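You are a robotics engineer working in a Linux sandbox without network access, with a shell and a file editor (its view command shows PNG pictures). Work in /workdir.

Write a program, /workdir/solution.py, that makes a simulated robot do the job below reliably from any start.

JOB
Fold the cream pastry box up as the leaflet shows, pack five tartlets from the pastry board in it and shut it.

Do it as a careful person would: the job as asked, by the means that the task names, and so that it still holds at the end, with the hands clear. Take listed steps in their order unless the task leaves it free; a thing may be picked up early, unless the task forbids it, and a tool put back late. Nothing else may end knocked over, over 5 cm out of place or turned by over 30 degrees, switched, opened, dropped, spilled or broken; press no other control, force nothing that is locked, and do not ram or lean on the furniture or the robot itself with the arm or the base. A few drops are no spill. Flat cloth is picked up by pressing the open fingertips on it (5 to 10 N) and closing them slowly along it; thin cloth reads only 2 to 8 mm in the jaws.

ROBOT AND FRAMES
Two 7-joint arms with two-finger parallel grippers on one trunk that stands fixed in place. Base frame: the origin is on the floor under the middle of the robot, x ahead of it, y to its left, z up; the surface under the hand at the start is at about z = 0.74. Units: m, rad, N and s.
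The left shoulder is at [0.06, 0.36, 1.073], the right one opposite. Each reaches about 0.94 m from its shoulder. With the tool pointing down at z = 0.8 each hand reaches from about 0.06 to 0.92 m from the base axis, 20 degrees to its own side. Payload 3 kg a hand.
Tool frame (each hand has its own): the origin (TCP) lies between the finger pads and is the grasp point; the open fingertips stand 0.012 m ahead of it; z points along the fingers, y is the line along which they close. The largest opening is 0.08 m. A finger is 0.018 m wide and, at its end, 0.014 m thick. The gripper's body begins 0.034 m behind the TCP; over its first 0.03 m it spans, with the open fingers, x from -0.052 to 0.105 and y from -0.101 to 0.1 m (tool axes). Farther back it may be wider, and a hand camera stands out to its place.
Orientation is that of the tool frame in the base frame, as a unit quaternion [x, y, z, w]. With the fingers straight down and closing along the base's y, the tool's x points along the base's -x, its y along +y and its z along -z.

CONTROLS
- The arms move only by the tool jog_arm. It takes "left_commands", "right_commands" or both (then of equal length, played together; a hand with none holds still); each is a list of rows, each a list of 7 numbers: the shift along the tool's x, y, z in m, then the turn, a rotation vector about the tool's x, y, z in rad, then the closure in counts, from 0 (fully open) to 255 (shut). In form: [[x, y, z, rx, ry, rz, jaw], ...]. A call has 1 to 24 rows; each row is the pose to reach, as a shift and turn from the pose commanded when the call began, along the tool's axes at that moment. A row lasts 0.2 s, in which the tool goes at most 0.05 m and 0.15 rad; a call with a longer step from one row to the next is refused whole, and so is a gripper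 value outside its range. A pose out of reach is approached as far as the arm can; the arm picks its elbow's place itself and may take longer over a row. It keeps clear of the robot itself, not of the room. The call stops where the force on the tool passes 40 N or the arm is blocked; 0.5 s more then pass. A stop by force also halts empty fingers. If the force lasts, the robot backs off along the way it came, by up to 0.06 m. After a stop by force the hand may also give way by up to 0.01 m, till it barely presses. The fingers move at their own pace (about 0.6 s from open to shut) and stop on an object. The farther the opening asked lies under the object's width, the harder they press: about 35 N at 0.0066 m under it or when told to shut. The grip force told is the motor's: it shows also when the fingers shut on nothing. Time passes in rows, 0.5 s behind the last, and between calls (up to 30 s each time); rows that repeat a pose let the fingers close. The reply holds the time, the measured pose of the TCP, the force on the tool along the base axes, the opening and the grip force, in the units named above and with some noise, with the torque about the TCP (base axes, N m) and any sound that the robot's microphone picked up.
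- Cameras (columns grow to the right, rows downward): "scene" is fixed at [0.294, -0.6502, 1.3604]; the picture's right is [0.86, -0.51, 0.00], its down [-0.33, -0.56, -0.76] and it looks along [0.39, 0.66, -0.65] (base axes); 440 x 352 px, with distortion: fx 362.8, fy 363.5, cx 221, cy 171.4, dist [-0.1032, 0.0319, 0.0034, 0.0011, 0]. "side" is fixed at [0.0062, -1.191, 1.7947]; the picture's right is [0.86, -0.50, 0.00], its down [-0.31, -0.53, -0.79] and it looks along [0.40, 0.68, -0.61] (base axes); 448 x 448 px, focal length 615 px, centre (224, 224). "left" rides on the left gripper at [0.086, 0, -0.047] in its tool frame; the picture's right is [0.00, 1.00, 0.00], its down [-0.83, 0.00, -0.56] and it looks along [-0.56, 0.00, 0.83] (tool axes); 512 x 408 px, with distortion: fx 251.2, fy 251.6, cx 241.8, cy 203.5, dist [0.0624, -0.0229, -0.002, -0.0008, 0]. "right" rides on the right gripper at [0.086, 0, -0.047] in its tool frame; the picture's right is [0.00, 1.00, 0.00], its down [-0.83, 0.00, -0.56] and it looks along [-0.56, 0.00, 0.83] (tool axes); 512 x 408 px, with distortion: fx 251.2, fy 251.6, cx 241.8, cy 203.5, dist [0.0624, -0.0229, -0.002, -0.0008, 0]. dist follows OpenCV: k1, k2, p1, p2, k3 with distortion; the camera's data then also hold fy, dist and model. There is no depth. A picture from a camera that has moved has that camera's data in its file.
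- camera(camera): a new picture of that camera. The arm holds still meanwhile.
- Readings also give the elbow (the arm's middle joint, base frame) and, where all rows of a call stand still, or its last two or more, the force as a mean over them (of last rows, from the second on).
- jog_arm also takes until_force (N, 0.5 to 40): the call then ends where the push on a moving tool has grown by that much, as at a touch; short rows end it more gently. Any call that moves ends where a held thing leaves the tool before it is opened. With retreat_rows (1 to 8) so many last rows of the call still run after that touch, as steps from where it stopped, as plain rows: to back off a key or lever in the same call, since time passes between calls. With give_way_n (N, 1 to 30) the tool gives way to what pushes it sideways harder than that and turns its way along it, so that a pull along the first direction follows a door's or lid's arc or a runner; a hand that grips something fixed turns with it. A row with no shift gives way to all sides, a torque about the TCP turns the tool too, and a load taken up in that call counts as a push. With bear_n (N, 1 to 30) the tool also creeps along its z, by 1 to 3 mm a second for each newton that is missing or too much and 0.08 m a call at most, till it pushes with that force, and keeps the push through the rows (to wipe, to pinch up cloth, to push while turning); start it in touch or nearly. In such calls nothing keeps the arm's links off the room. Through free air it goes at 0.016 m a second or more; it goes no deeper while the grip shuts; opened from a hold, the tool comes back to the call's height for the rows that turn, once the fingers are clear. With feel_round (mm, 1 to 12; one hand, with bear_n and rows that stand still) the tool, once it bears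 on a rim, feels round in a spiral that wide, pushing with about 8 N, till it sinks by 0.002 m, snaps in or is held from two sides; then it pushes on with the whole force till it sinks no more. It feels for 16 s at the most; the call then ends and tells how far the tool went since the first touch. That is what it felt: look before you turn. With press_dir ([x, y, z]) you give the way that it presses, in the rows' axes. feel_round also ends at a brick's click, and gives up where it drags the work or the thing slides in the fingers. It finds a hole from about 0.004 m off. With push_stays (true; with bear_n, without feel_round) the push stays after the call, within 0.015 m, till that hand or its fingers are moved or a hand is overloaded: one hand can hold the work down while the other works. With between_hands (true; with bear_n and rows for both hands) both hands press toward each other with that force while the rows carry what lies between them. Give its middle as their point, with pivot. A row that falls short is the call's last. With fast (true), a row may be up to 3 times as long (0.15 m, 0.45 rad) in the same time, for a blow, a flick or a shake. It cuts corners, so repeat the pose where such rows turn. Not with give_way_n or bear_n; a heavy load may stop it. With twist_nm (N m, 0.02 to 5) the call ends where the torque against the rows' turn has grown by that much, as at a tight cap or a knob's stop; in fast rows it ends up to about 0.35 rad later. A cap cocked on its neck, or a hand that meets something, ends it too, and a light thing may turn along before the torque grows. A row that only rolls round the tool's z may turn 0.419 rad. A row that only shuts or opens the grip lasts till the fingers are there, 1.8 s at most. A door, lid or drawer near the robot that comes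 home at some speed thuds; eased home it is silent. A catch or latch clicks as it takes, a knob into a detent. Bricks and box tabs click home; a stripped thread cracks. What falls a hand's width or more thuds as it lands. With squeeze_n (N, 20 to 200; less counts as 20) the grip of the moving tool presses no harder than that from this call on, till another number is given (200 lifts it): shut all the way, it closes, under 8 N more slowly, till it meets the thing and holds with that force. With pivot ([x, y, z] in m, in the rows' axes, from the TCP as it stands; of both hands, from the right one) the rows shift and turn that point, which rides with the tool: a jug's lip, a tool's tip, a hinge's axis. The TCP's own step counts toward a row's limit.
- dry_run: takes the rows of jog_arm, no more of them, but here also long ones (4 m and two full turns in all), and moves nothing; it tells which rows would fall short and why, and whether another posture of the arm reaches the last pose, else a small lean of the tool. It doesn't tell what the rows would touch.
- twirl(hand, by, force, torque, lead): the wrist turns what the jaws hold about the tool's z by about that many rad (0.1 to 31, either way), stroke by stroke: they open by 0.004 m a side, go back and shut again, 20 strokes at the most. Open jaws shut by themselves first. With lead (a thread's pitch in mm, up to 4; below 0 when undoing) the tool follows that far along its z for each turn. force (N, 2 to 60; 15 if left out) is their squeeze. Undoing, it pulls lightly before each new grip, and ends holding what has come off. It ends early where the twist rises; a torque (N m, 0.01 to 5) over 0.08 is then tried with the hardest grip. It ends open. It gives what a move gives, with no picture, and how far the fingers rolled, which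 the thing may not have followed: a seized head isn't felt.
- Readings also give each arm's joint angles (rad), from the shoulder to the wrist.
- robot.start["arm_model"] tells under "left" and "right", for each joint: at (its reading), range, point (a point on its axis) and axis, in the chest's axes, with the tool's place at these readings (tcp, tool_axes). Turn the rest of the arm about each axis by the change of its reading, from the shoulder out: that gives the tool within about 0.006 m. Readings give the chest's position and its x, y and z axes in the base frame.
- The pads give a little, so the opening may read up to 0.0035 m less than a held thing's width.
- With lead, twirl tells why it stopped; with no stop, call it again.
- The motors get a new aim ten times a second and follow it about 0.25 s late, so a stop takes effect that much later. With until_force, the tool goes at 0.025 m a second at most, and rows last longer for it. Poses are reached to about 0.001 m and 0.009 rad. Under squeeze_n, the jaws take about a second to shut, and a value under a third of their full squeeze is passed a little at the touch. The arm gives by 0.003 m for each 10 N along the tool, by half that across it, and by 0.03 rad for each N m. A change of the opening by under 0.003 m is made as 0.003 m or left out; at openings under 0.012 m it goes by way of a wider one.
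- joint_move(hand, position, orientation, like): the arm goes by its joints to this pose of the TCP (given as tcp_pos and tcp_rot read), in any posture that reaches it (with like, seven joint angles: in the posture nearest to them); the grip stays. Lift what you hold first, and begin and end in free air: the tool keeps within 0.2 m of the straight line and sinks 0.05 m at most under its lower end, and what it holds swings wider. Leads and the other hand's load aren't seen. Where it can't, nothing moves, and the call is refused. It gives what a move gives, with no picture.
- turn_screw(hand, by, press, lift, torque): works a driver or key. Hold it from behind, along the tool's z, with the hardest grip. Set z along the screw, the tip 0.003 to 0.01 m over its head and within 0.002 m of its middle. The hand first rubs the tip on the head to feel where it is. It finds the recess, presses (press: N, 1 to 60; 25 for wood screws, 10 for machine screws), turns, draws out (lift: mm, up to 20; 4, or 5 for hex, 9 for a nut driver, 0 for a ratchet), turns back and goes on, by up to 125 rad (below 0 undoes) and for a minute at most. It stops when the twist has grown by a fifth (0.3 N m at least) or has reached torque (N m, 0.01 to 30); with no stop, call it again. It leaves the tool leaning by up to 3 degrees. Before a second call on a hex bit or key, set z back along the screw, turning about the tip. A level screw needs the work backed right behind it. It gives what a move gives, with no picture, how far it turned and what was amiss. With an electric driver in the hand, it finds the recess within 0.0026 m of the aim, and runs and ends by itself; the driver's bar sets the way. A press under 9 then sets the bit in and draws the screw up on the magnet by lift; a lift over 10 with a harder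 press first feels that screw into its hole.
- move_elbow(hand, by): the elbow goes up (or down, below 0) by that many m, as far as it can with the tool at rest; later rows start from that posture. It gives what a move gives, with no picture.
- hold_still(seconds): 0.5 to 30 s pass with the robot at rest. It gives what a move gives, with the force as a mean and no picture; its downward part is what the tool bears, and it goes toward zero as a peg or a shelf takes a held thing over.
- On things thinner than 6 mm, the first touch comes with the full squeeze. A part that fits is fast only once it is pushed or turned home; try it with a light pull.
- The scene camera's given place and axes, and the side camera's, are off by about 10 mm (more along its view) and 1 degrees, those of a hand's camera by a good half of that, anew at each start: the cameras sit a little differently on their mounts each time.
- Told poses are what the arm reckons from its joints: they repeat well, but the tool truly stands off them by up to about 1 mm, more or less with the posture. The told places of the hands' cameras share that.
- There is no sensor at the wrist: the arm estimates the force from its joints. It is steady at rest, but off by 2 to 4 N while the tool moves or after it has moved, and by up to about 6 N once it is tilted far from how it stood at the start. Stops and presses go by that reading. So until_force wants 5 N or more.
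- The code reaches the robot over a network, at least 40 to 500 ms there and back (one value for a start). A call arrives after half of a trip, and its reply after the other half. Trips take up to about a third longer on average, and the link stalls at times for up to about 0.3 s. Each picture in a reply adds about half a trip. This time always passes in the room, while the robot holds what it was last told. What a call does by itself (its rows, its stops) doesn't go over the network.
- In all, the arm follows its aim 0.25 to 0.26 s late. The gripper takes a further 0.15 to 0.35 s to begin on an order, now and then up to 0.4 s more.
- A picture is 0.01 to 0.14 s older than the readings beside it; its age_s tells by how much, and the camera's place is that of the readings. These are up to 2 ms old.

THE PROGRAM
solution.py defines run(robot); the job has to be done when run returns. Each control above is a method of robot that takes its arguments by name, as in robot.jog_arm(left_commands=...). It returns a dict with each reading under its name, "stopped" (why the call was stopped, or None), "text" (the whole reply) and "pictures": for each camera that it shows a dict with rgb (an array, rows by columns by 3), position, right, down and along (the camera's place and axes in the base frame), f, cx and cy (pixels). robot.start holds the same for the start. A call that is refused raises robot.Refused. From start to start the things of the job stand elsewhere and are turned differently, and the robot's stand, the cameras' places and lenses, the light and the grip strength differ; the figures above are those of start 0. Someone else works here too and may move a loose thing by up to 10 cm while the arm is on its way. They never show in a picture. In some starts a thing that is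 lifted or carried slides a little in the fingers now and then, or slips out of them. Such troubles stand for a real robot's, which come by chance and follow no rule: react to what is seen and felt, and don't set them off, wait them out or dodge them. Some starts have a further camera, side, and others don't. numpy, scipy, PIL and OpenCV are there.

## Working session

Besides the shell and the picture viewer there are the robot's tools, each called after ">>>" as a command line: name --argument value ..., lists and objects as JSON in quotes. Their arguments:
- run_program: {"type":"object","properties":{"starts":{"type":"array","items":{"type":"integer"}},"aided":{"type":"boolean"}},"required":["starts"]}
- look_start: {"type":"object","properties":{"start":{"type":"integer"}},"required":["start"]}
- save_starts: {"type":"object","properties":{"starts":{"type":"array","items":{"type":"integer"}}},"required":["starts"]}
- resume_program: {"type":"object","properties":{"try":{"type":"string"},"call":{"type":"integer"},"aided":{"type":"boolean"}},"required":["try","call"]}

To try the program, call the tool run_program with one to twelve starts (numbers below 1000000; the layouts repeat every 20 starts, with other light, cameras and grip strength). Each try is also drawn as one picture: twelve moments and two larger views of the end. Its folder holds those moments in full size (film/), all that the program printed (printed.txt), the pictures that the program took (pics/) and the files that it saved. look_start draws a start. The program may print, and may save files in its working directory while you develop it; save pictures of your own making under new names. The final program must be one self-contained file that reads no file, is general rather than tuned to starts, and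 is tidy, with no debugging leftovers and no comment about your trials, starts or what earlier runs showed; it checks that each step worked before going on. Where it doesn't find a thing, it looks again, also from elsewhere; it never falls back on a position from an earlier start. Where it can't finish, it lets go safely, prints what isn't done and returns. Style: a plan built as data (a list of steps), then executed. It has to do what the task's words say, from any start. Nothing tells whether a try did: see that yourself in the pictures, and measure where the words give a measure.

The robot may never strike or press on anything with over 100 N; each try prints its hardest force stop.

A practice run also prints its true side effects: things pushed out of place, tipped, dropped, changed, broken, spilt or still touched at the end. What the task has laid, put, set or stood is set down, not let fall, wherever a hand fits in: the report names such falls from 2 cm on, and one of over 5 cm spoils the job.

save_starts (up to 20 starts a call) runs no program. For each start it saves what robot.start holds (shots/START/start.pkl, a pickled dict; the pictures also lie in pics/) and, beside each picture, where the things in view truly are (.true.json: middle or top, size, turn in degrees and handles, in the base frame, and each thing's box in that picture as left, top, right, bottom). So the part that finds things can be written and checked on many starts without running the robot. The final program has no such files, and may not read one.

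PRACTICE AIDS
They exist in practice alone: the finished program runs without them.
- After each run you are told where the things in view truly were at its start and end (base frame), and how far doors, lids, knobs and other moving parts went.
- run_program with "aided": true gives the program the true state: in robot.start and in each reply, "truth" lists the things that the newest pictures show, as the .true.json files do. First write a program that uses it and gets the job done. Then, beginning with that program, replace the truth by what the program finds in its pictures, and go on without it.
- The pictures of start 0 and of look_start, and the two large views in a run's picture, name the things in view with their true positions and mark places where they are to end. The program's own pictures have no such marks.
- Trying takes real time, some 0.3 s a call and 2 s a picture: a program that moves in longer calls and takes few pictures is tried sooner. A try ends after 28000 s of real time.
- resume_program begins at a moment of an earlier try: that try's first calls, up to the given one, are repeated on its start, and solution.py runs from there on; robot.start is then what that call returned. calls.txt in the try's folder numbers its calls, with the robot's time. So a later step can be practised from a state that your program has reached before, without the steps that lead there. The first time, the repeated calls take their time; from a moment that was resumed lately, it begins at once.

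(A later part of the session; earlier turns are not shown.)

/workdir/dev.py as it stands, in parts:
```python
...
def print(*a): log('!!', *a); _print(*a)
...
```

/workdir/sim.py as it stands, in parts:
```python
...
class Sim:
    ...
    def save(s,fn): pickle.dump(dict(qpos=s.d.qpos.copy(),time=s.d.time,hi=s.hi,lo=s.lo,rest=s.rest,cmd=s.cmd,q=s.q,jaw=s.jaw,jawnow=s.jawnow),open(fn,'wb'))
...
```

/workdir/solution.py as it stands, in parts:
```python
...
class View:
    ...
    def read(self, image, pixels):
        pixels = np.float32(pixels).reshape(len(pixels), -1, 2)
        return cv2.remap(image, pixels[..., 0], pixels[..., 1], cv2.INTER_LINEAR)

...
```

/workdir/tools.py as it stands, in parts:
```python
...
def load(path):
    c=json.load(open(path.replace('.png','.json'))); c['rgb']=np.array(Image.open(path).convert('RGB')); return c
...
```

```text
truly, at the end (base frame, m): cream pastry box middle [0.623, -0.079, 0.741], turned -179.0 degrees; tartlet middle [0.582, -0.12, 0.752], turned 75.0 degrees; cream pastry box inside top [0.623, -0.08, 0.743], turned -179.0 degrees; tartlet middle [0.666, -0.119, 0.752], turned 129.0 degrees; tartlet middle [0.581, -0.049, 0.752], turned 47.0 degrees; tartlet middle [0.665, -0.048, 0.752], turned 102.0 degrees; tartlet middle [0.625, -0.083, 0.752], turned 109.0 degrees; pastry board middle [0.737, 0.285, 0.746], turned 107.0 degrees; cream pastry box wall top middle [0.622, -0.008, 0.789], turned to 91.9 degrees (shut 90.0, open 0.0); cream pastry box front wall middle [0.622, -0.004, 0.766], turned to 89.4 degrees (shut 90.0, open 0.0); cream pastry box inner wall middle [0.622, -0.011, 0.766], turned to 87.3 degrees (shut 90.0, open 0.0); cream pastry box right front ear middle [0.555, -0.009, 0.765],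 turned to 89.6 degrees (shut 90.0, open 0.0); cream pastry box lid flap middle [0.622, -0.016, 0.768], turned to 86.1 degrees (shut 90.0, open 0.0); cream pastry box left front ear middle [0.69, -0.007, 0.766], turned to 89.6 degrees (shut 90.0, open 0.0); cream pastry box back wall middle [0.625, -0.154, 0.766], turned to 87.4 degrees (shut 90.0, open 0.0); cream pastry box right back ear middle [0.555, -0.151, 0.765], turned to 89.5 degrees (shut 90.0, open 0.0)
truly, parts that move: cream pastry box right side turns from 90 (shut) to 0 (open) degrees: 0 at the start, -1.2 to 136 on the way, 90.8 at the end; cream pastry box right front ear turns from 90 (shut) to 0 (open) degrees: -0 at the start, -2.1 to 153 on the way, 89.6 at the end; cream pastry box right back ear turns from 90 (shut) to 0 (open) degrees: 0 at the start, -2.2 to 154.1 on the way, 89.5 at the end; cream pastry box front wall turns from 90 (shut) to 0 (open) degrees: -0 at the start, -0.2 to 91.3 on the way, 89.4 at the end; cream pastry box wall top turns from 90 (shut) to 0 (open) degrees: -0 at the start, -0 to 97.1 on the way, 91.9 at the end; cream pastry box right lid wing turns from 90 (shut) to 0 (open) degrees: 0 at the start, 0 to 154.3 on the way, 90 at the end; cream pastry box back wall turns from 90 (shut) to 0 (open) degrees: -0 at the start, -0.7 to 90.5 on the way, 87.4 at the end; cream pastry box inner wall turns from 90 (shut) to 0 (open) degrees: 0 at the start, 0 to 110.4 on the way, 87.3 at the end
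Done: the box is folded, packed and shut.

start 126: the program ran to its end; ended at 821 s after 435 calls; force stops 0; side effects: none; picture: runs/078_start126/film.png
truly, at the start (base frame, m): cream pastry box middle [0.706, -0.226, 0.741], turned 119.0 degrees; tartlet middle [0.812, 0.155, 0.761], turned -165.0 degrees; cream pastry box inside top [0.704, -0.226, 0.743], turned 119.0 degrees; tartlet middle [0.739, 0.114, 0.761], turned -140.0 degrees; tartlet middle [0.809, 0.246, 0.761], turned 120.0 degrees; tartlet middle [0.736, 0.204, 0.761], turned 145.0 degrees; tartlet middle [0.663, 0.163, 0.761], turned 170.0 degrees; cream pastry box lid middle [0.539, -0.319, 0.741], turned to -0.0 degrees (shut 90.0, open 0.0); cream pastry box right lid wing middle [0.482, -0.224, 0.741], turned to 0.0 degrees (shut 90.0, open 0.0); cream pastry box back wall middle [0.62, -0.274, 0.741], turned to -0.0 degrees (shut 90.0, open 0.0); cream pastry box right back ear middle [0.561, -0.168, 0.741], turned to 0.0 degrees (shut 90.0, open 0.0); cream pastry box lid flap middle [0.462, -0.362, 0.741], turned to -0.0 degrees (shut 90.0, open 0.0); cream pastry box right side middle [0.647, -0.12, 0.741], turned to 0.0 degrees (shut 90.0, open 0.0); cream pastry box left lid wing middle [0.59, -0.417, 0.741], turned to 0.0 degrees (shut 90.0, open 0.0); cream pastry box left back ear middle [0.679, -0.378, 0.741], turned to 0.0 degrees (shut 90.0, open 0.0); cream pastry box left side middle [0.765, -0.331, 0.741], turned to -0.0 degrees (shut 90.0, open 0.0)
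truly, at the end (base frame, m): cream pastry box middle [0.624, -0.08, 0.741], turned 179.0 degrees; tartlet middle [0.583, -0.12, 0.752], turned 97.0 degrees; cream pastry box inside top [0.624, -0.082, 0.743], turned 179.0 degrees; tartlet middle [0.666, -0.123, 0.752], turned 67.0 degrees; tartlet middle [0.583, -0.05, 0.752], turned 149.0 degrees; tartlet middle [0.667, -0.053, 0.752], turned 37.0 degrees; tartlet middle [0.625, -0.085, 0.752], turned -151.0 degrees; pastry board middle [0.756, 0.169, 0.746], turned 120.0 degrees; cream pastry box wall top middle [0.624, -0.009, 0.79], turned to 89.2 degrees (shut 90.0, open 0.0); cream pastry box front wall middle [0.624, -0.006, 0.766], turned to 89.4 degrees (shut 90.0, open 0.0); cream pastry box right front ear middle [0.557, -0.009, 0.765], turned to 89.6 degrees (shut 90.0, open 0.0); cream pastry box inner wall middle [0.624, -0.013, 0.766], turned to 90.0 degrees (shut 90.0, open 0.0); cream pastry box lid flap middle [0.624, -0.018, 0.768], turned to 86.2 degrees (shut 90.0, open 0.0); cream pastry box left front ear middle [0.692, -0.01, 0.766], turned to 89.6 degrees (shut 90.0, open 0.0); cream pastry box back wall middle [0.623, -0.156, 0.766], turned to 87.4 degrees (shut 90.0, open 0.0); cream pastry box right back ear middle [0.554, -0.151, 0.765], turned to 89.4 degrees (shut 90.0, open 0.0)
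truly, parts that move: cream pastry box lid turns from 90 (shut) to 0 (open) degrees: -0 at the start, -0.2 to 93.5 on the way, 93.5 at the end; cream pastry box right lid wing turns from 90 (shut) to 0 (open) degrees: 0 at the start, 0 to 154.3 on the way, 89.9 at the end; cream pastry box back wall turns from 90 (shut) to 0 (open) degrees: -0 at the start, -0.6 to 90.5 on the way, 87.4 at the end; cream pastry box right back ear turns from 90 (shut) to 0 (open) degrees: 0 at the start, -2.5 to 152.8 on the way, 89.4 at the end; cream pastry box lid flap turns from 90 (shut) to 0 (open) degrees: -0 at the start, -0 to 96.7 on the way, 86.2 at the end; cream pastry box right side turns from 90 (shut) to 0 (open) degrees: 0 at the start, -1.4 to 136.2 on the way, 90.5 at the end; cream pastry box left lid wing turns from 90 (shut) to 0 (open) degrees: 0 at the start, 0 to 154.3 on the way, 89.7 at the end; cream pastry box left back ear turns from 90 (shut) to 0 (open) degrees: 0 at the start, -1.3 to 154 on the way, 89.4 at the end
Done: the box is folded, packed and shut.

start 127: the program ran to its end; ended at 776 s after 424 calls; force stops 0; side effects: none; picture: runs/078_start127/film.png
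truly, at the start (base frame, m): cream pastry box middle [0.692, -0.195, 0.741], turned 140.0 degrees; tartlet middle [0.629, 0.059, 0.761], turned -74.0 degrees; cream pastry box inside top [0.691, -0.196, 0.743], turned 140.0 degrees; tartlet middle [0.57, 0.196, 0.761], turned -49.0 degrees; tartlet middle [0.559, 0.107, 0.761], turned -99.0 degrees; tartlet middle [0.49, 0.154, 0.761], turned -124.0 degrees; tartlet middle [0.639, 0.149, 0.761], turned -24.0 degrees; cream pastry box right back ear middle [0.537, -0.193, 0.741], turned to 0.0 degrees (shut 90.0, open 0.0); cream pastry box right side middle [0.599, -0.118, 0.741], turned to 0.0 degrees (shut 90.0, open 0.0); cream pastry box right lid wing middle [0.483, -0.274, 0.741], turned to 0.0 degrees (shut 90.0, open 0.0); cream pastry box back wall middle [0.629, -0.27, 0.741], turned to -0.0 degrees (shut 90.0, open 0.0); cream pastry box right front ear middle [0.663, -0.041, 0.741], turned to -0.0 degrees (shut 90.0, open 0.0); cream pastry box lid middle [0.569, -0.342, 0.741], turned to 0.0 degrees (shut 90.0, open 0.0); pastry board middle [0.582, 0.14, 0.746], turned -124.0 degrees; cream pastry box front wall middle [0.755, -0.119, 0.741], turned to -0.0 degrees (shut 90.0, open 0.0); cream pastry box lid flap middle [0.513, -0.41, 0.741], turned to 0.0 degrees (shut 90.0, open 0.0)
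truly, at the end (base frame, m): cream pastry box middle [0.583, -0.088, 0.741], turned -178.0 degrees; tartlet middle [0.543, -0.132, 0.752], turned 174.0 degrees; cream pastry box inside top [0.584, -0.09, 0.743], turned -178.0 degrees; tartlet middle [0.627, -0.127, 0.752], turned -119.0 degrees; tartlet middle [0.539, -0.059, 0.752], turned -160.0 degrees; tartlet middle [0.624, -0.055, 0.752], turned -91.0 degrees; tartlet middle [0.582, -0.092, 0.752], turned -44.0 degrees; pastry board middle [0.582, 0.14, 0.746], turned -124.0 degrees; cream pastry box wall top middle [0.58, -0.017, 0.789], turned to 91.6 degrees (shut 90.0, open 0.0); cream pastry box front wall middle [0.58, -0.014, 0.766], turned to 89.4 degrees (shut 90.0, open 0.0); cream pastry box left front ear middle [0.648, -0.015, 0.766], turned to 89.6 degrees (shut 90.0, open 0.0); cream pastry box inner wall middle [0.581, -0.021, 0.766], turned to 87.5 degrees (shut 90.0, open 0.0); cream pastry box lid flap middle [0.581, -0.026, 0.769], turned to 86.7 degrees (shut 90.0, open 0.0); cream pastry box right front ear middle [0.513, -0.02, 0.765], turned to 89.6 degrees (shut 90.0, open 0.0); cream pastry box back wall middle [0.587, -0.164, 0.766], turned to 87.4 degrees (shut 90.0, open 0.0); cream pastry box left back ear middle [0.656, -0.156, 0.766], turned to 89.4 degrees (shut 90.0, open 0.0)
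truly, parts that move: cream pastry box right back ear turns from 90 (shut) to 0 (open) degrees: 0 at the start, -0.5 to 153.3 on the way, 89.4 at the end; cream pastry box right side turns from 90 (shut) to 0 (open) degrees: 0 at the start, 0 to 134.6 on the way, 90.1 at the end; cream pastry box right lid wing turns from 90 (shut) to 0 (open) degrees: 0 at the start, 0 to 154 on the way, 89.6 at the end; cream pastry box back wall turns from 90 (shut) to 0 (open) degrees: -0 at the start, -0.7 to 90.5 on the way, 87.4 at the end; cream pastry box right front ear turns from 90 (shut) to 0 (open) degrees: -0 at the start, -0.5 to 153.1 on the way, 89.6 at the end; cream pastry box lid turns from 90 (shut) to 0 (open) degrees: 0 at the start, -0.2 to 92.9 on the way, 92.9 at the end; cream pastry box front wall turns from 90 (shut) to 0 (open) degrees: -0 at the start, -0 to 91.3 on the way, 89.4 at the end; cream pastry box lid flap turns from 90 (shut) to 0 (open) degrees: 0 at the start, 0 to 95.2 on the way, 86.7 at the end
Done: the box is folded, packed and shut.

start 128: the program ran to its end; ended at 894 s after 484 calls; force stops 3, the hardest at 56 N; side effects: none; picture: runs/078_start128/film.png
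truly, at the start (base frame, m): cream pastry box middle [0.635, -0.189, 0.741], turned -125.0 degrees; tartlet middle [0.569, 0.285, 0.761], turned 159.0 degrees; cream pastry box inside top [0.636, -0.19, 0.743], turned -125.0 degrees; tartlet middle [0.714, 0.249, 0.761], turned -176.0 degrees; tartlet middle [0.728, 0.339, 0.761], turned 109.0 degrees; tartlet middle [0.635, 0.222, 0.761], turned -151.0 degrees; tartlet middle [0.649, 0.312, 0.761], turned 134.0 degrees; cream pastry box left side middle [0.704, -0.09, 0.741], turned to 0.0 degrees (shut 90.0, open 0.0); cream pastry box back wall middle [0.715, -0.245, 0.741], turned to -0.0 degrees (shut 90.0, open 0.0); cream pastry box left back ear middle [0.784, -0.146, 0.741], turned to 0.0 degrees (shut 90.0, open 0.0); cream pastry box front wall middle [0.554, -0.133, 0.741], turned to -0.0 degrees (shut 90.0, open 0.0); cream pastry box left front ear middle [0.622, -0.033, 0.741], turned to -0.0 degrees (shut 90.0, open 0.0); cream pastry box wall top middle [0.532, -0.117, 0.741], turned to -0.0 degrees (shut 90.0, open 0.0); cream pastry box right side middle [0.566, -0.288, 0.741], turned to 0.0 degrees (shut 90.0, open 0.0); cream pastry box inner wall middle [0.51, -0.102, 0.741], turned to 0.0 degrees (shut 90.0, open 0.0); cream pastry box lid middle [0.792, -0.298, 0.741], turned to 0.0 degrees (shut 90.0, open 0.0)
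truly, at the end (base frame, m): cream pastry box middle [0.583, -0.081, 0.741], turned 179.0 degrees; tartlet middle [0.541, -0.123, 0.752], turned 78.0 degrees; tartlet middle [0.624, -0.124, 0.752], turned 48.0 degrees; tartlet middle [0.541, -0.051, 0.752], turned 132.0 degrees; tartlet middle [0.626, -0.052, 0.752], turned 102.0 degrees; tartlet middle [0.585, -0.085, 0.752], turned 110.0 degrees; pastry board middle [0.662, 0.274, 0.746], turned 109.0 degrees; cream pastry box wall top middle [0.584, -0.01, 0.79], turned to 89.5 degrees (shut 90.0, open 0.0); cream pastry box front wall middle [0.584, -0.007, 0.766], turned to 89.4 degrees (shut 90.0, open 0.0); cream pastry box inner wall middle [0.584, -0.014, 0.766], turned to 89.6 degrees (shut 90.0, open 0.0); cream pastry box lid flap middle [0.584, -0.019, 0.769], turned to 86.5 degrees (shut 90.0, open 0.0); cream pastry box left front ear middle [0.652, -0.012, 0.766], turned to 89.6 degrees (shut 90.0, open 0.0); cream pastry box right front ear middle [0.517, -0.009, 0.766], turned to 89.6 degrees (shut 90.0, open 0.0); cream pastry box back wall middle [0.582, -0.157, 0.766], turned to 87.4 degrees (shut 90.0, open 0.0); cream pastry box left back ear middle [0.652, -0.153, 0.766], turned to 89.4 degrees (shut 90.0, open 0.0); cream pastry box lid middle [0.583, -0.089, 0.789], turned to 93.1 degrees (shut 90.0, open 0.0)
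truly, parts that move: cream pastry box left side turns from 90 (shut) to 0 (open) degrees: 0 at the start, 0 to 136.3 on the way, 89.2 at the end; cream pastry box back wall turns from 90 (shut) to 0 (open) degrees: -0 at the start, -0.8 to 90.5 on the way, 87.4 at the end; cream pastry box left back ear turns from 90 (shut) to 0 (open) degrees: 0 at the start, -2.6 to 153.3 on the way, 89.4 at the end; cream pastry box front wall turns from 90 (shut) to 0 (open) degrees: -0 at the start, -0 to 91.3 on the way, 89.4 at the end; cream pastry box left front ear turns from 90 (shut) to 0 (open) degrees: -0 at the start, -2.5 to 151.5 on the way, 89.6 at the end; cream pastry box wall top turns from 90 (shut) to 0 (open) degrees: -0 at the start, -0 to 97.4 on the way, 89.5 at the end; cream pastry box right side turns from 90 (shut) to 0 (open) degrees: 0 at the start, -0.4 to 135.8 on the way, 89.9 at the end; cream pastry box inner wall turns from 90 (shut) to 0 (open) degrees: 0 at the start, 0 to 108.7 on the way, 89.6 at the end
lay the blank square: stopped in row 5 (right hand): the force on the tool passed its limit at 40 N (the readings are from after the stop); the commanded pose is now the measured one
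lay the blank square: stopped in row 6 (right hand): the force on the tool passed its limit at 40 N (the readings are from after the stop); the commanded pose is now the measured one
fold the near front ear in: stopped in row 3 (right hand): the force on the tool passed its limit at 56 N (the readings are from after the stop); the commanded pose is now the measured one
Done: the box is folded, packed and shut.

start 129: the program ran to its end; ended at 943 s after 515 calls; force stops 1, the hardest at 40 N; side effects: none; picture: runs/078_start129/film.png
truly, at the start (base frame, m): cream pastry box middle [0.681, -0.176, 0.741], turned -178.0 degrees; tartlet middle [0.738, 0.223, 0.761], turned 89.0 degrees; cream pastry box inside top [0.681, -0.177, 0.743], turned -178.0 degrees; tartlet middle [0.741, 0.133, 0.761], turned 139.0 degrees; tartlet middle [0.813, 0.187, 0.761], turned 64.0 degrees; tartlet middle [0.662, 0.26, 0.761], turned 114.0 degrees; tartlet middle [0.665, 0.169, 0.761], turned 164.0 degrees; cream pastry box back wall middle [0.685, -0.274, 0.741], turned to -0.0 degrees (shut 90.0, open 0.0); cream pastry box right side middle [0.56, -0.181, 0.741], turned to 0.0 degrees (shut 90.0, open 0.0); pastry board middle [0.72, 0.187, 0.746], turned 64.0 degrees; cream pastry box front wall middle [0.676, -0.077, 0.741], turned to -0.0 degrees (shut 90.0, open 0.0); cream pastry box right back ear middle [0.565, -0.278, 0.741], turned to 0.0 degrees (shut 90.0, open 0.0); cream pastry box left side middle [0.801, -0.17, 0.741], turned to 0.0 degrees (shut 90.0, open 0.0); cream pastry box wall top middle [0.675, -0.05, 0.741], turned to -0.0 degrees (shut 90.0, open 0.0); cream pastry box right front ear middle [0.556, -0.081,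 0.741], turned to -0.0 degrees (shut 90.0, open 0.0); cream pastry box left back ear middle [0.805, -0.268, 0.741], turned to 0.0 degrees (shut 90.0, open 0.0)
truly, at the end (base frame, m): cream pastry box middle [0.622, -0.081, 0.741], turned 179.0 degrees; tartlet middle [0.58, -0.12, 0.752], turned 33.0 degrees; cream pastry box inside top [0.622, -0.083, 0.743], turned 179.0 degrees; tartlet middle [0.664, -0.123, 0.752], turned 91.0 degrees; tartlet middle [0.582, -0.051, 0.752], turned 9.0 degrees; tartlet middle [0.665, -0.051, 0.752], turned 59.0 degrees; tartlet middle [0.625, -0.087, 0.752], turned 77.0 degrees; pastry board middle [0.72, 0.187, 0.746], turned 64.0 degrees; cream pastry box wall top middle [0.623, -0.01, 0.79], turned to 89.9 degrees (shut 90.0, open 0.0); cream pastry box front wall middle [0.623, -0.007, 0.766], turned to 89.4 degrees (shut 90.0, open 0.0); cream pastry box right front ear middle [0.556, -0.009, 0.765], turned to 89.6 degrees (shut 90.0, open 0.0); cream pastry box inner wall middle [0.623, -0.014, 0.766], turned to 89.2 degrees (shut 90.0, open 0.0); cream pastry box lid flap middle [0.623, -0.019, 0.767], turned to 85.9 degrees (shut 90.0, open 0.0); cream pastry box left front ear middle [0.69, -0.011, 0.766], turned to 89.6 degrees (shut 90.0, open 0.0); cream pastry box back wall middle [0.62, -0.156, 0.766], turned to 87.4 degrees (shut 90.0, open 0.0); cream pastry box left back ear middle [0.69, -0.153, 0.766], turned to 89.4 degrees (shut 90.0, open 0.0)
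truly, parts that move: cream pastry box back wall turns from 90 (shut) to 0 (open) degrees: -0 at the start, -0.4 to 90.5 on the way, 87.4 at the end; cream pastry box right side turns from 90 (shut) to 0 (open) degrees: 0 at the start, -0.6 to 136 on the way, 90.2 at the end; cream pastry box front wall turns from 90 (shut) to 0 (open) degrees: -0 at the start, -0 to 91.2 on the way, 89.4 at the end; cream pastry box right back ear turns from 90 (shut) to 0 (open) degrees: 0 at the start, -2.2 to 153.6 on the way, 89.4 at the end; cream pastry box left side turns from 90 (shut) to 0 (open) degrees: 0 at the start, 0 to 135.1 on the way, 89.2 at the end; cream pastry box wall top turns from 90 (shut) to 0 (open) degrees: -0 at the start, -0 to 97.1 on the way, 89.9 at the end; cream pastry box right front ear turns from 90 (shut) to 0 (open) degrees: -0 at the start, -2.1 to 151.8 on the way, 89.6 at the end; cream pastry box left back ear turns from 90 (shut) to 0 (open) degrees: 0 at the start, -1 to 152.5 on the way, 89.4 at the end
raise the far side: stopped in row 8 (left hand): the force on the tool passed its limit at 40 N (the readings are from after the stop); the commanded pose is now the measured one
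pack tartlet 4: the tartlet is not in the fingers
pack tartlet 4: the tartlet is not in the fingers
pack tartlet 4: the tartlet is not in the fingers
Done: the box is folded, packed and shut.

start 130: the program ran to its end; ended at 848 s after 406 calls; force stops 0; side effects: none; picture: runs/078_start130/film.png
truly, at the start (base frame, m): cream pastry box middle [0.695, -0.199, 0.741], turned 164.0 degrees; tartlet middle [0.703, 0.296, 0.761], turned 176.0 degrees; cream pastry box inside top [0.694, -0.2, 0.743], turned 164.0 degrees; tartlet middle [0.773, 0.165, 0.761], turned -84.0 degrees; tartlet middle [0.78, 0.248, 0.761], turned -109.0 degrees; tartlet middle [0.697, 0.213, 0.761], turned -159.0 degrees; tartlet middle [0.69, 0.129, 0.761], turned -134.0 degrees; cream pastry box right back ear middle [0.552, -0.259, 0.741], turned to 0.0 degrees (shut 90.0, open 0.0); cream pastry box right side middle [0.579, -0.165, 0.741], turned to 0.0 degrees (shut 90.0, open 0.0); cream pastry box back wall middle [0.667, -0.293, 0.741], turned to -0.0 degrees (shut 90.0, open 0.0); cream pastry box right lid wing middle [0.535, -0.354, 0.741], turned to 0.0 degrees (shut 90.0, open 0.0); cream pastry box lid middle [0.641, -0.382, 0.741], turned to 0.0 degrees (shut 90.0, open 0.0); cream pastry box right front ear middle [0.607, -0.069, 0.741], turned to -0.0 degrees (shut 90.0, open 0.0); cream pastry box front wall middle [0.723, -0.104, 0.741], turned to -0.0 degrees (shut 90.0, open 0.0); cream pastry box lid flap middle [0.616, -0.467, 0.741], turned to 0.0 degrees (shut 90.0, open 0.0); cream pastry box left back ear middle [0.783, -0.326, 0.741], turned to 0.0 degrees (shut 90.0, open 0.0)
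truly, at the end (base frame, m): cream pastry box middle [0.623, -0.084, 0.741], turned 179.0 degrees; tartlet middle [0.581, -0.121, 0.752], turned 121.0 degrees; cream pastry box inside top [0.623, -0.086, 0.743], turned 179.0 degrees; tartlet middle [0.665, -0.124, 0.752], turned 152.0 degrees; tartlet middle [0.583, -0.053, 0.752], turned 151.0 degrees; tartlet middle [0.666, -0.054, 0.752], turned -162.0 degrees; tartlet middle [0.626, -0.087, 0.752], turned -71.0 degrees; pastry board middle [0.736, 0.21, 0.746], turned 176.0 degrees; cream pastry box wall top middle [0.624, -0.013, 0.79], turned to 89.2 degrees (shut 90.0, open 0.0); cream pastry box front wall middle [0.624, -0.01, 0.766], turned to 89.4 degrees (shut 90.0, open 0.0); cream pastry box right front ear middle [0.557, -0.012, 0.765], turned to 89.6 degrees (shut 90.0, open 0.0); cream pastry box inner wall middle [0.624, -0.017, 0.766], turned to 90.0 degrees (shut 90.0, open 0.0); cream pastry box lid flap middle [0.624, -0.021, 0.767], turned to 85.8 degrees (shut 90.0, open 0.0); cream pastry box left front ear middle [0.691, -0.014, 0.766], turned to 89.6 degrees (shut 90.0, open 0.0); cream pastry box back wall middle [0.622, -0.159, 0.766], turned to 87.4 degrees (shut 90.0, open 0.0); cream pastry box left back ear middle [0.692, -0.156, 0.766], turned to 89.5 degrees (shut 90.0, open 0.0)
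truly, parts that move: cream pastry box right back ear turns from 90 (shut) to 0 (open) degrees: 0 at the start, -0.1 to 155 on the way, 89.4 at the end; cream pastry box right side turns from 90 (shut) to 0 (open) degrees: 0 at the start, -1.6 to 134.2 on the way, 90.5 at the end; cream pastry box back wall turns from 90 (shut) to 0 (open) degrees: -0 at the start, -0.6 to 90.5 on the way, 87.4 at the end; cream pastry box right lid wing turns from 90 (shut) to 0 (open) degrees: 0 at the start, 0 to 153.6 on the way, 89.5 at the end; cream pastry box lid turns from 90 (shut) to 0 (open) degrees: 0 at the start, -0.2 to 93.8 on the way, 93.8 at the end; cream pastry box right front ear turns from 90 (shut) to 0 (open) degrees: -0 at the start, -0.2 to 151.7 on the way, 89.6 at the end; cream pastry box front wall turns from 90 (shut) to 0 (open) degrees: -0 at the start, -0 to 91.2 on the way, 89.4 at the end; cream pastry box lid flap turns from 90 (shut) to 0 (open) degrees: 0 at the start, 0 to 94 on the way, 85.8 at the end
Done: the box is folded, packed and shut.

start 131: the program ran to its end; ended at 921 s after 450 calls; force stops 1, the hardest at 40 N; side effects: none; picture: runs/078_start131/film.png
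truly, at the start (base frame, m): cream pastry box middle [0.693, -0.293, 0.741], turned -163.0 degrees; tartlet middle [0.698, 0.109, 0.761], turned -128.0 degrees; cream pastry box inside top [0.694, -0.294, 0.743], turned -163.0 degrees; tartlet middle [0.777, 0.153, 0.761], turned -78.0 degrees; tartlet middle [0.696, 0.193, 0.761], turned -153.0 degrees; tartlet middle [0.775, 0.237, 0.761], turned -103.0 degrees; tartlet middle [0.694, 0.276, 0.761], turned -178.0 degrees; cream pastry box right front ear middle [0.549, -0.232, 0.741], turned to -0.0 degrees (shut 90.0, open 0.0); cream pastry box right side middle [0.578, -0.328, 0.741], turned to 0.0 degrees (shut 90.0, open 0.0); cream pastry box front wall middle [0.665, -0.199, 0.741], turned to -0.0 degrees (shut 90.0, open 0.0); cream pastry box wall top middle [0.657, -0.172, 0.741], turned to -0.0 degrees (shut 90.0, open 0.0); cream pastry box inner wall middle [0.649, -0.147, 0.741], turned to 0.0 degrees (shut 90.0, open 0.0); cream pastry box right back ear middle [0.606, -0.421, 0.741], turned to 0.0 degrees (shut 90.0, open 0.0); cream pastry box back wall middle [0.722, -0.387, 0.741], turned to -0.0 degrees (shut 90.0, open 0.0); cream pastry box left front ear middle [0.78, -0.162, 0.741], turned to -0.0 degrees (shut 90.0, open 0.0); cream pastry box left side middle [0.809, -0.258, 0.741], turned to 0.0 degrees (shut 90.0, open 0.0)
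truly, at the end (base frame, m): cream pastry box middle [0.624, -0.079, 0.741], turned -180.0 degrees; cream pastry box inside top [0.624, -0.081, 0.743], turned -180.0 degrees; tartlet middle [0.666, -0.049, 0.752], turned -153.0 degrees; pastry board middle [0.736, 0.194, 0.746], turned -178.0 degrees; cream pastry box wall top middle [0.623, -0.008, 0.789], turned to 93.5 degrees (shut 90.0, open 0.0); cream pastry box front wall middle [0.623, -0.005, 0.766], turned to 89.4 degrees (shut 90.0, open 0.0); cream pastry box inner wall middle [0.624, -0.012, 0.766], turned to 85.7 degrees (shut 90.0, open 0.0); cream pastry box right front ear middle [0.557, -0.009, 0.765], turned to 89.6 degrees (shut 90.0, open 0.0); cream pastry box lid flap middle [0.624, -0.016, 0.769], turned to 86.5 degrees (shut 90.0, open 0.0); cream pastry box left front ear middle [0.691, -0.008, 0.766], turned to 89.6 degrees (shut 90.0, open 0.0); cream pastry box back wall middle [0.625, -0.154, 0.766], turned to 87.4 degrees (shut 90.0, open 0.0); cream pastry box right back ear middle [0.556, -0.151, 0.765], turned to 89.5 degrees (shut 90.0, open 0.0); cream pastry box left back ear middle [0.694, -0.15, 0.766], turned to 89.4 degrees (shut 90.0, open 0.0); cream pastry box lid middle [0.624, -0.086, 0.789], turned to 93.1 degrees (shut 90.0, open 0.0); cream pastry box right side middle [0.528, -0.08, 0.766], turned to 91.1 degrees (shut 90.0, open 0.0); cream pastry box right lid wing middle [0.532, -0.084, 0.771], turned to 89.5 degrees (shut 90.0, open 0.0)
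truly, parts that move: cream pastry box right front ear turns from 90 (shut) to 0 (open) degrees: -0 at the start, -1.3 to 151.2 on the way, 89.6 at the end; cream pastry box right side turns from 90 (shut) to 0 (open) degrees: 0 at the start, -1.6 to 135.3 on the way, 91.1 at the end; cream pastry box front wall turns from 90 (shut) to 0 (open) degrees: -0 at the start, -0 to 91.1 on the way, 89.4 at the end; cream pastry box wall top turns from 90 (shut) to 0 (open) degrees: -0 at the start, -0 to 98 on the way, 93.5 at the end; cream pastry box inner wall turns from 90 (shut) to 0 (open) degrees: 0 at the start, 0 to 107.5 on the way, 85.7 at the end; cream pastry box right back ear turns from 90 (shut) to 0 (open) degrees: 0 at the start, -1.3 to 157.3 on the way, 89.5 at the end; cream pastry box back wall turns from 90 (shut) to 0 (open) degrees: -0 at the start, -0.5 to 90.5 on the way, 87.4 at the end; cream pastry box left front ear turns from 90 (shut) to 0 (open) degrees: -0 at the start, -1.3 to 151.8 on the way, 89.6 at the end
fold the flap in: stopped in row 12 (left hand): the force on the tool passed its limit at 40 N (the readings are from after the stop); the commanded pose is now the measured one
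Done: the box is folded, packed and shut.
```

```bash
cd /workdir && python3 - <<'E'
from PIL import Image, ImageDraw
import glob, json, numpy as np
runs=['072_start101','072_start115','078_start121','078_start131']
W=Image.new('RGB',(360*4,290*2))
for k,r in enumerate(runs):
    F=sorted(glob.glob(f'runs/{r}/pics/*.png'),key=lambda f:int(f.split('/')[-1].split('_')[0]))
    L=[f for f in F if f.endswith('left.png')]
    def count(f):
        j=json.load(open(f[:-3]+'json')); return abs(j['position'][2]-0.975)<0.006 and abs(j['along'][2]+0.906)<0.02
    f=[f for f in L if count(f)][-1]
    for row,g in enumerate((f,L[-1])):
        im=Image.open(g).convert('RGB').resize((360,287)); ImageDraw.Draw(im).text((4,4),r[4:],fill='yellow'); W.paste(im,(360*k,290*row))
W.save('tmp/a.png')
E
```

```text
(no output)
```

View /workdir/tmp/a.png

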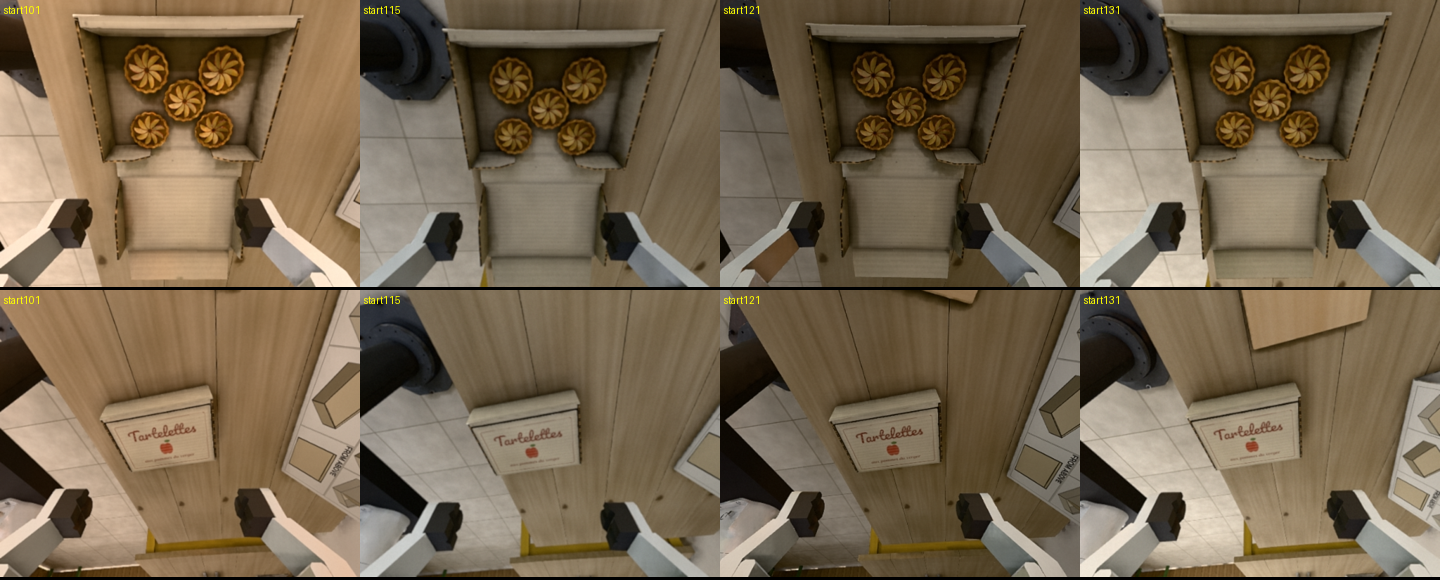

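```bash
cd /workdir && cmp solution.py tmp/final_v2.py && echo same && python3 -c "import ast;ast.parse(open('solution.py').read());print('parses')" && wc -l solution.py && grep -nE "open\(|truth|pickle|imwrite|imread|np\.load|np\.save" solution.py | head
```

```text
same
parses
1601 solution.py
```

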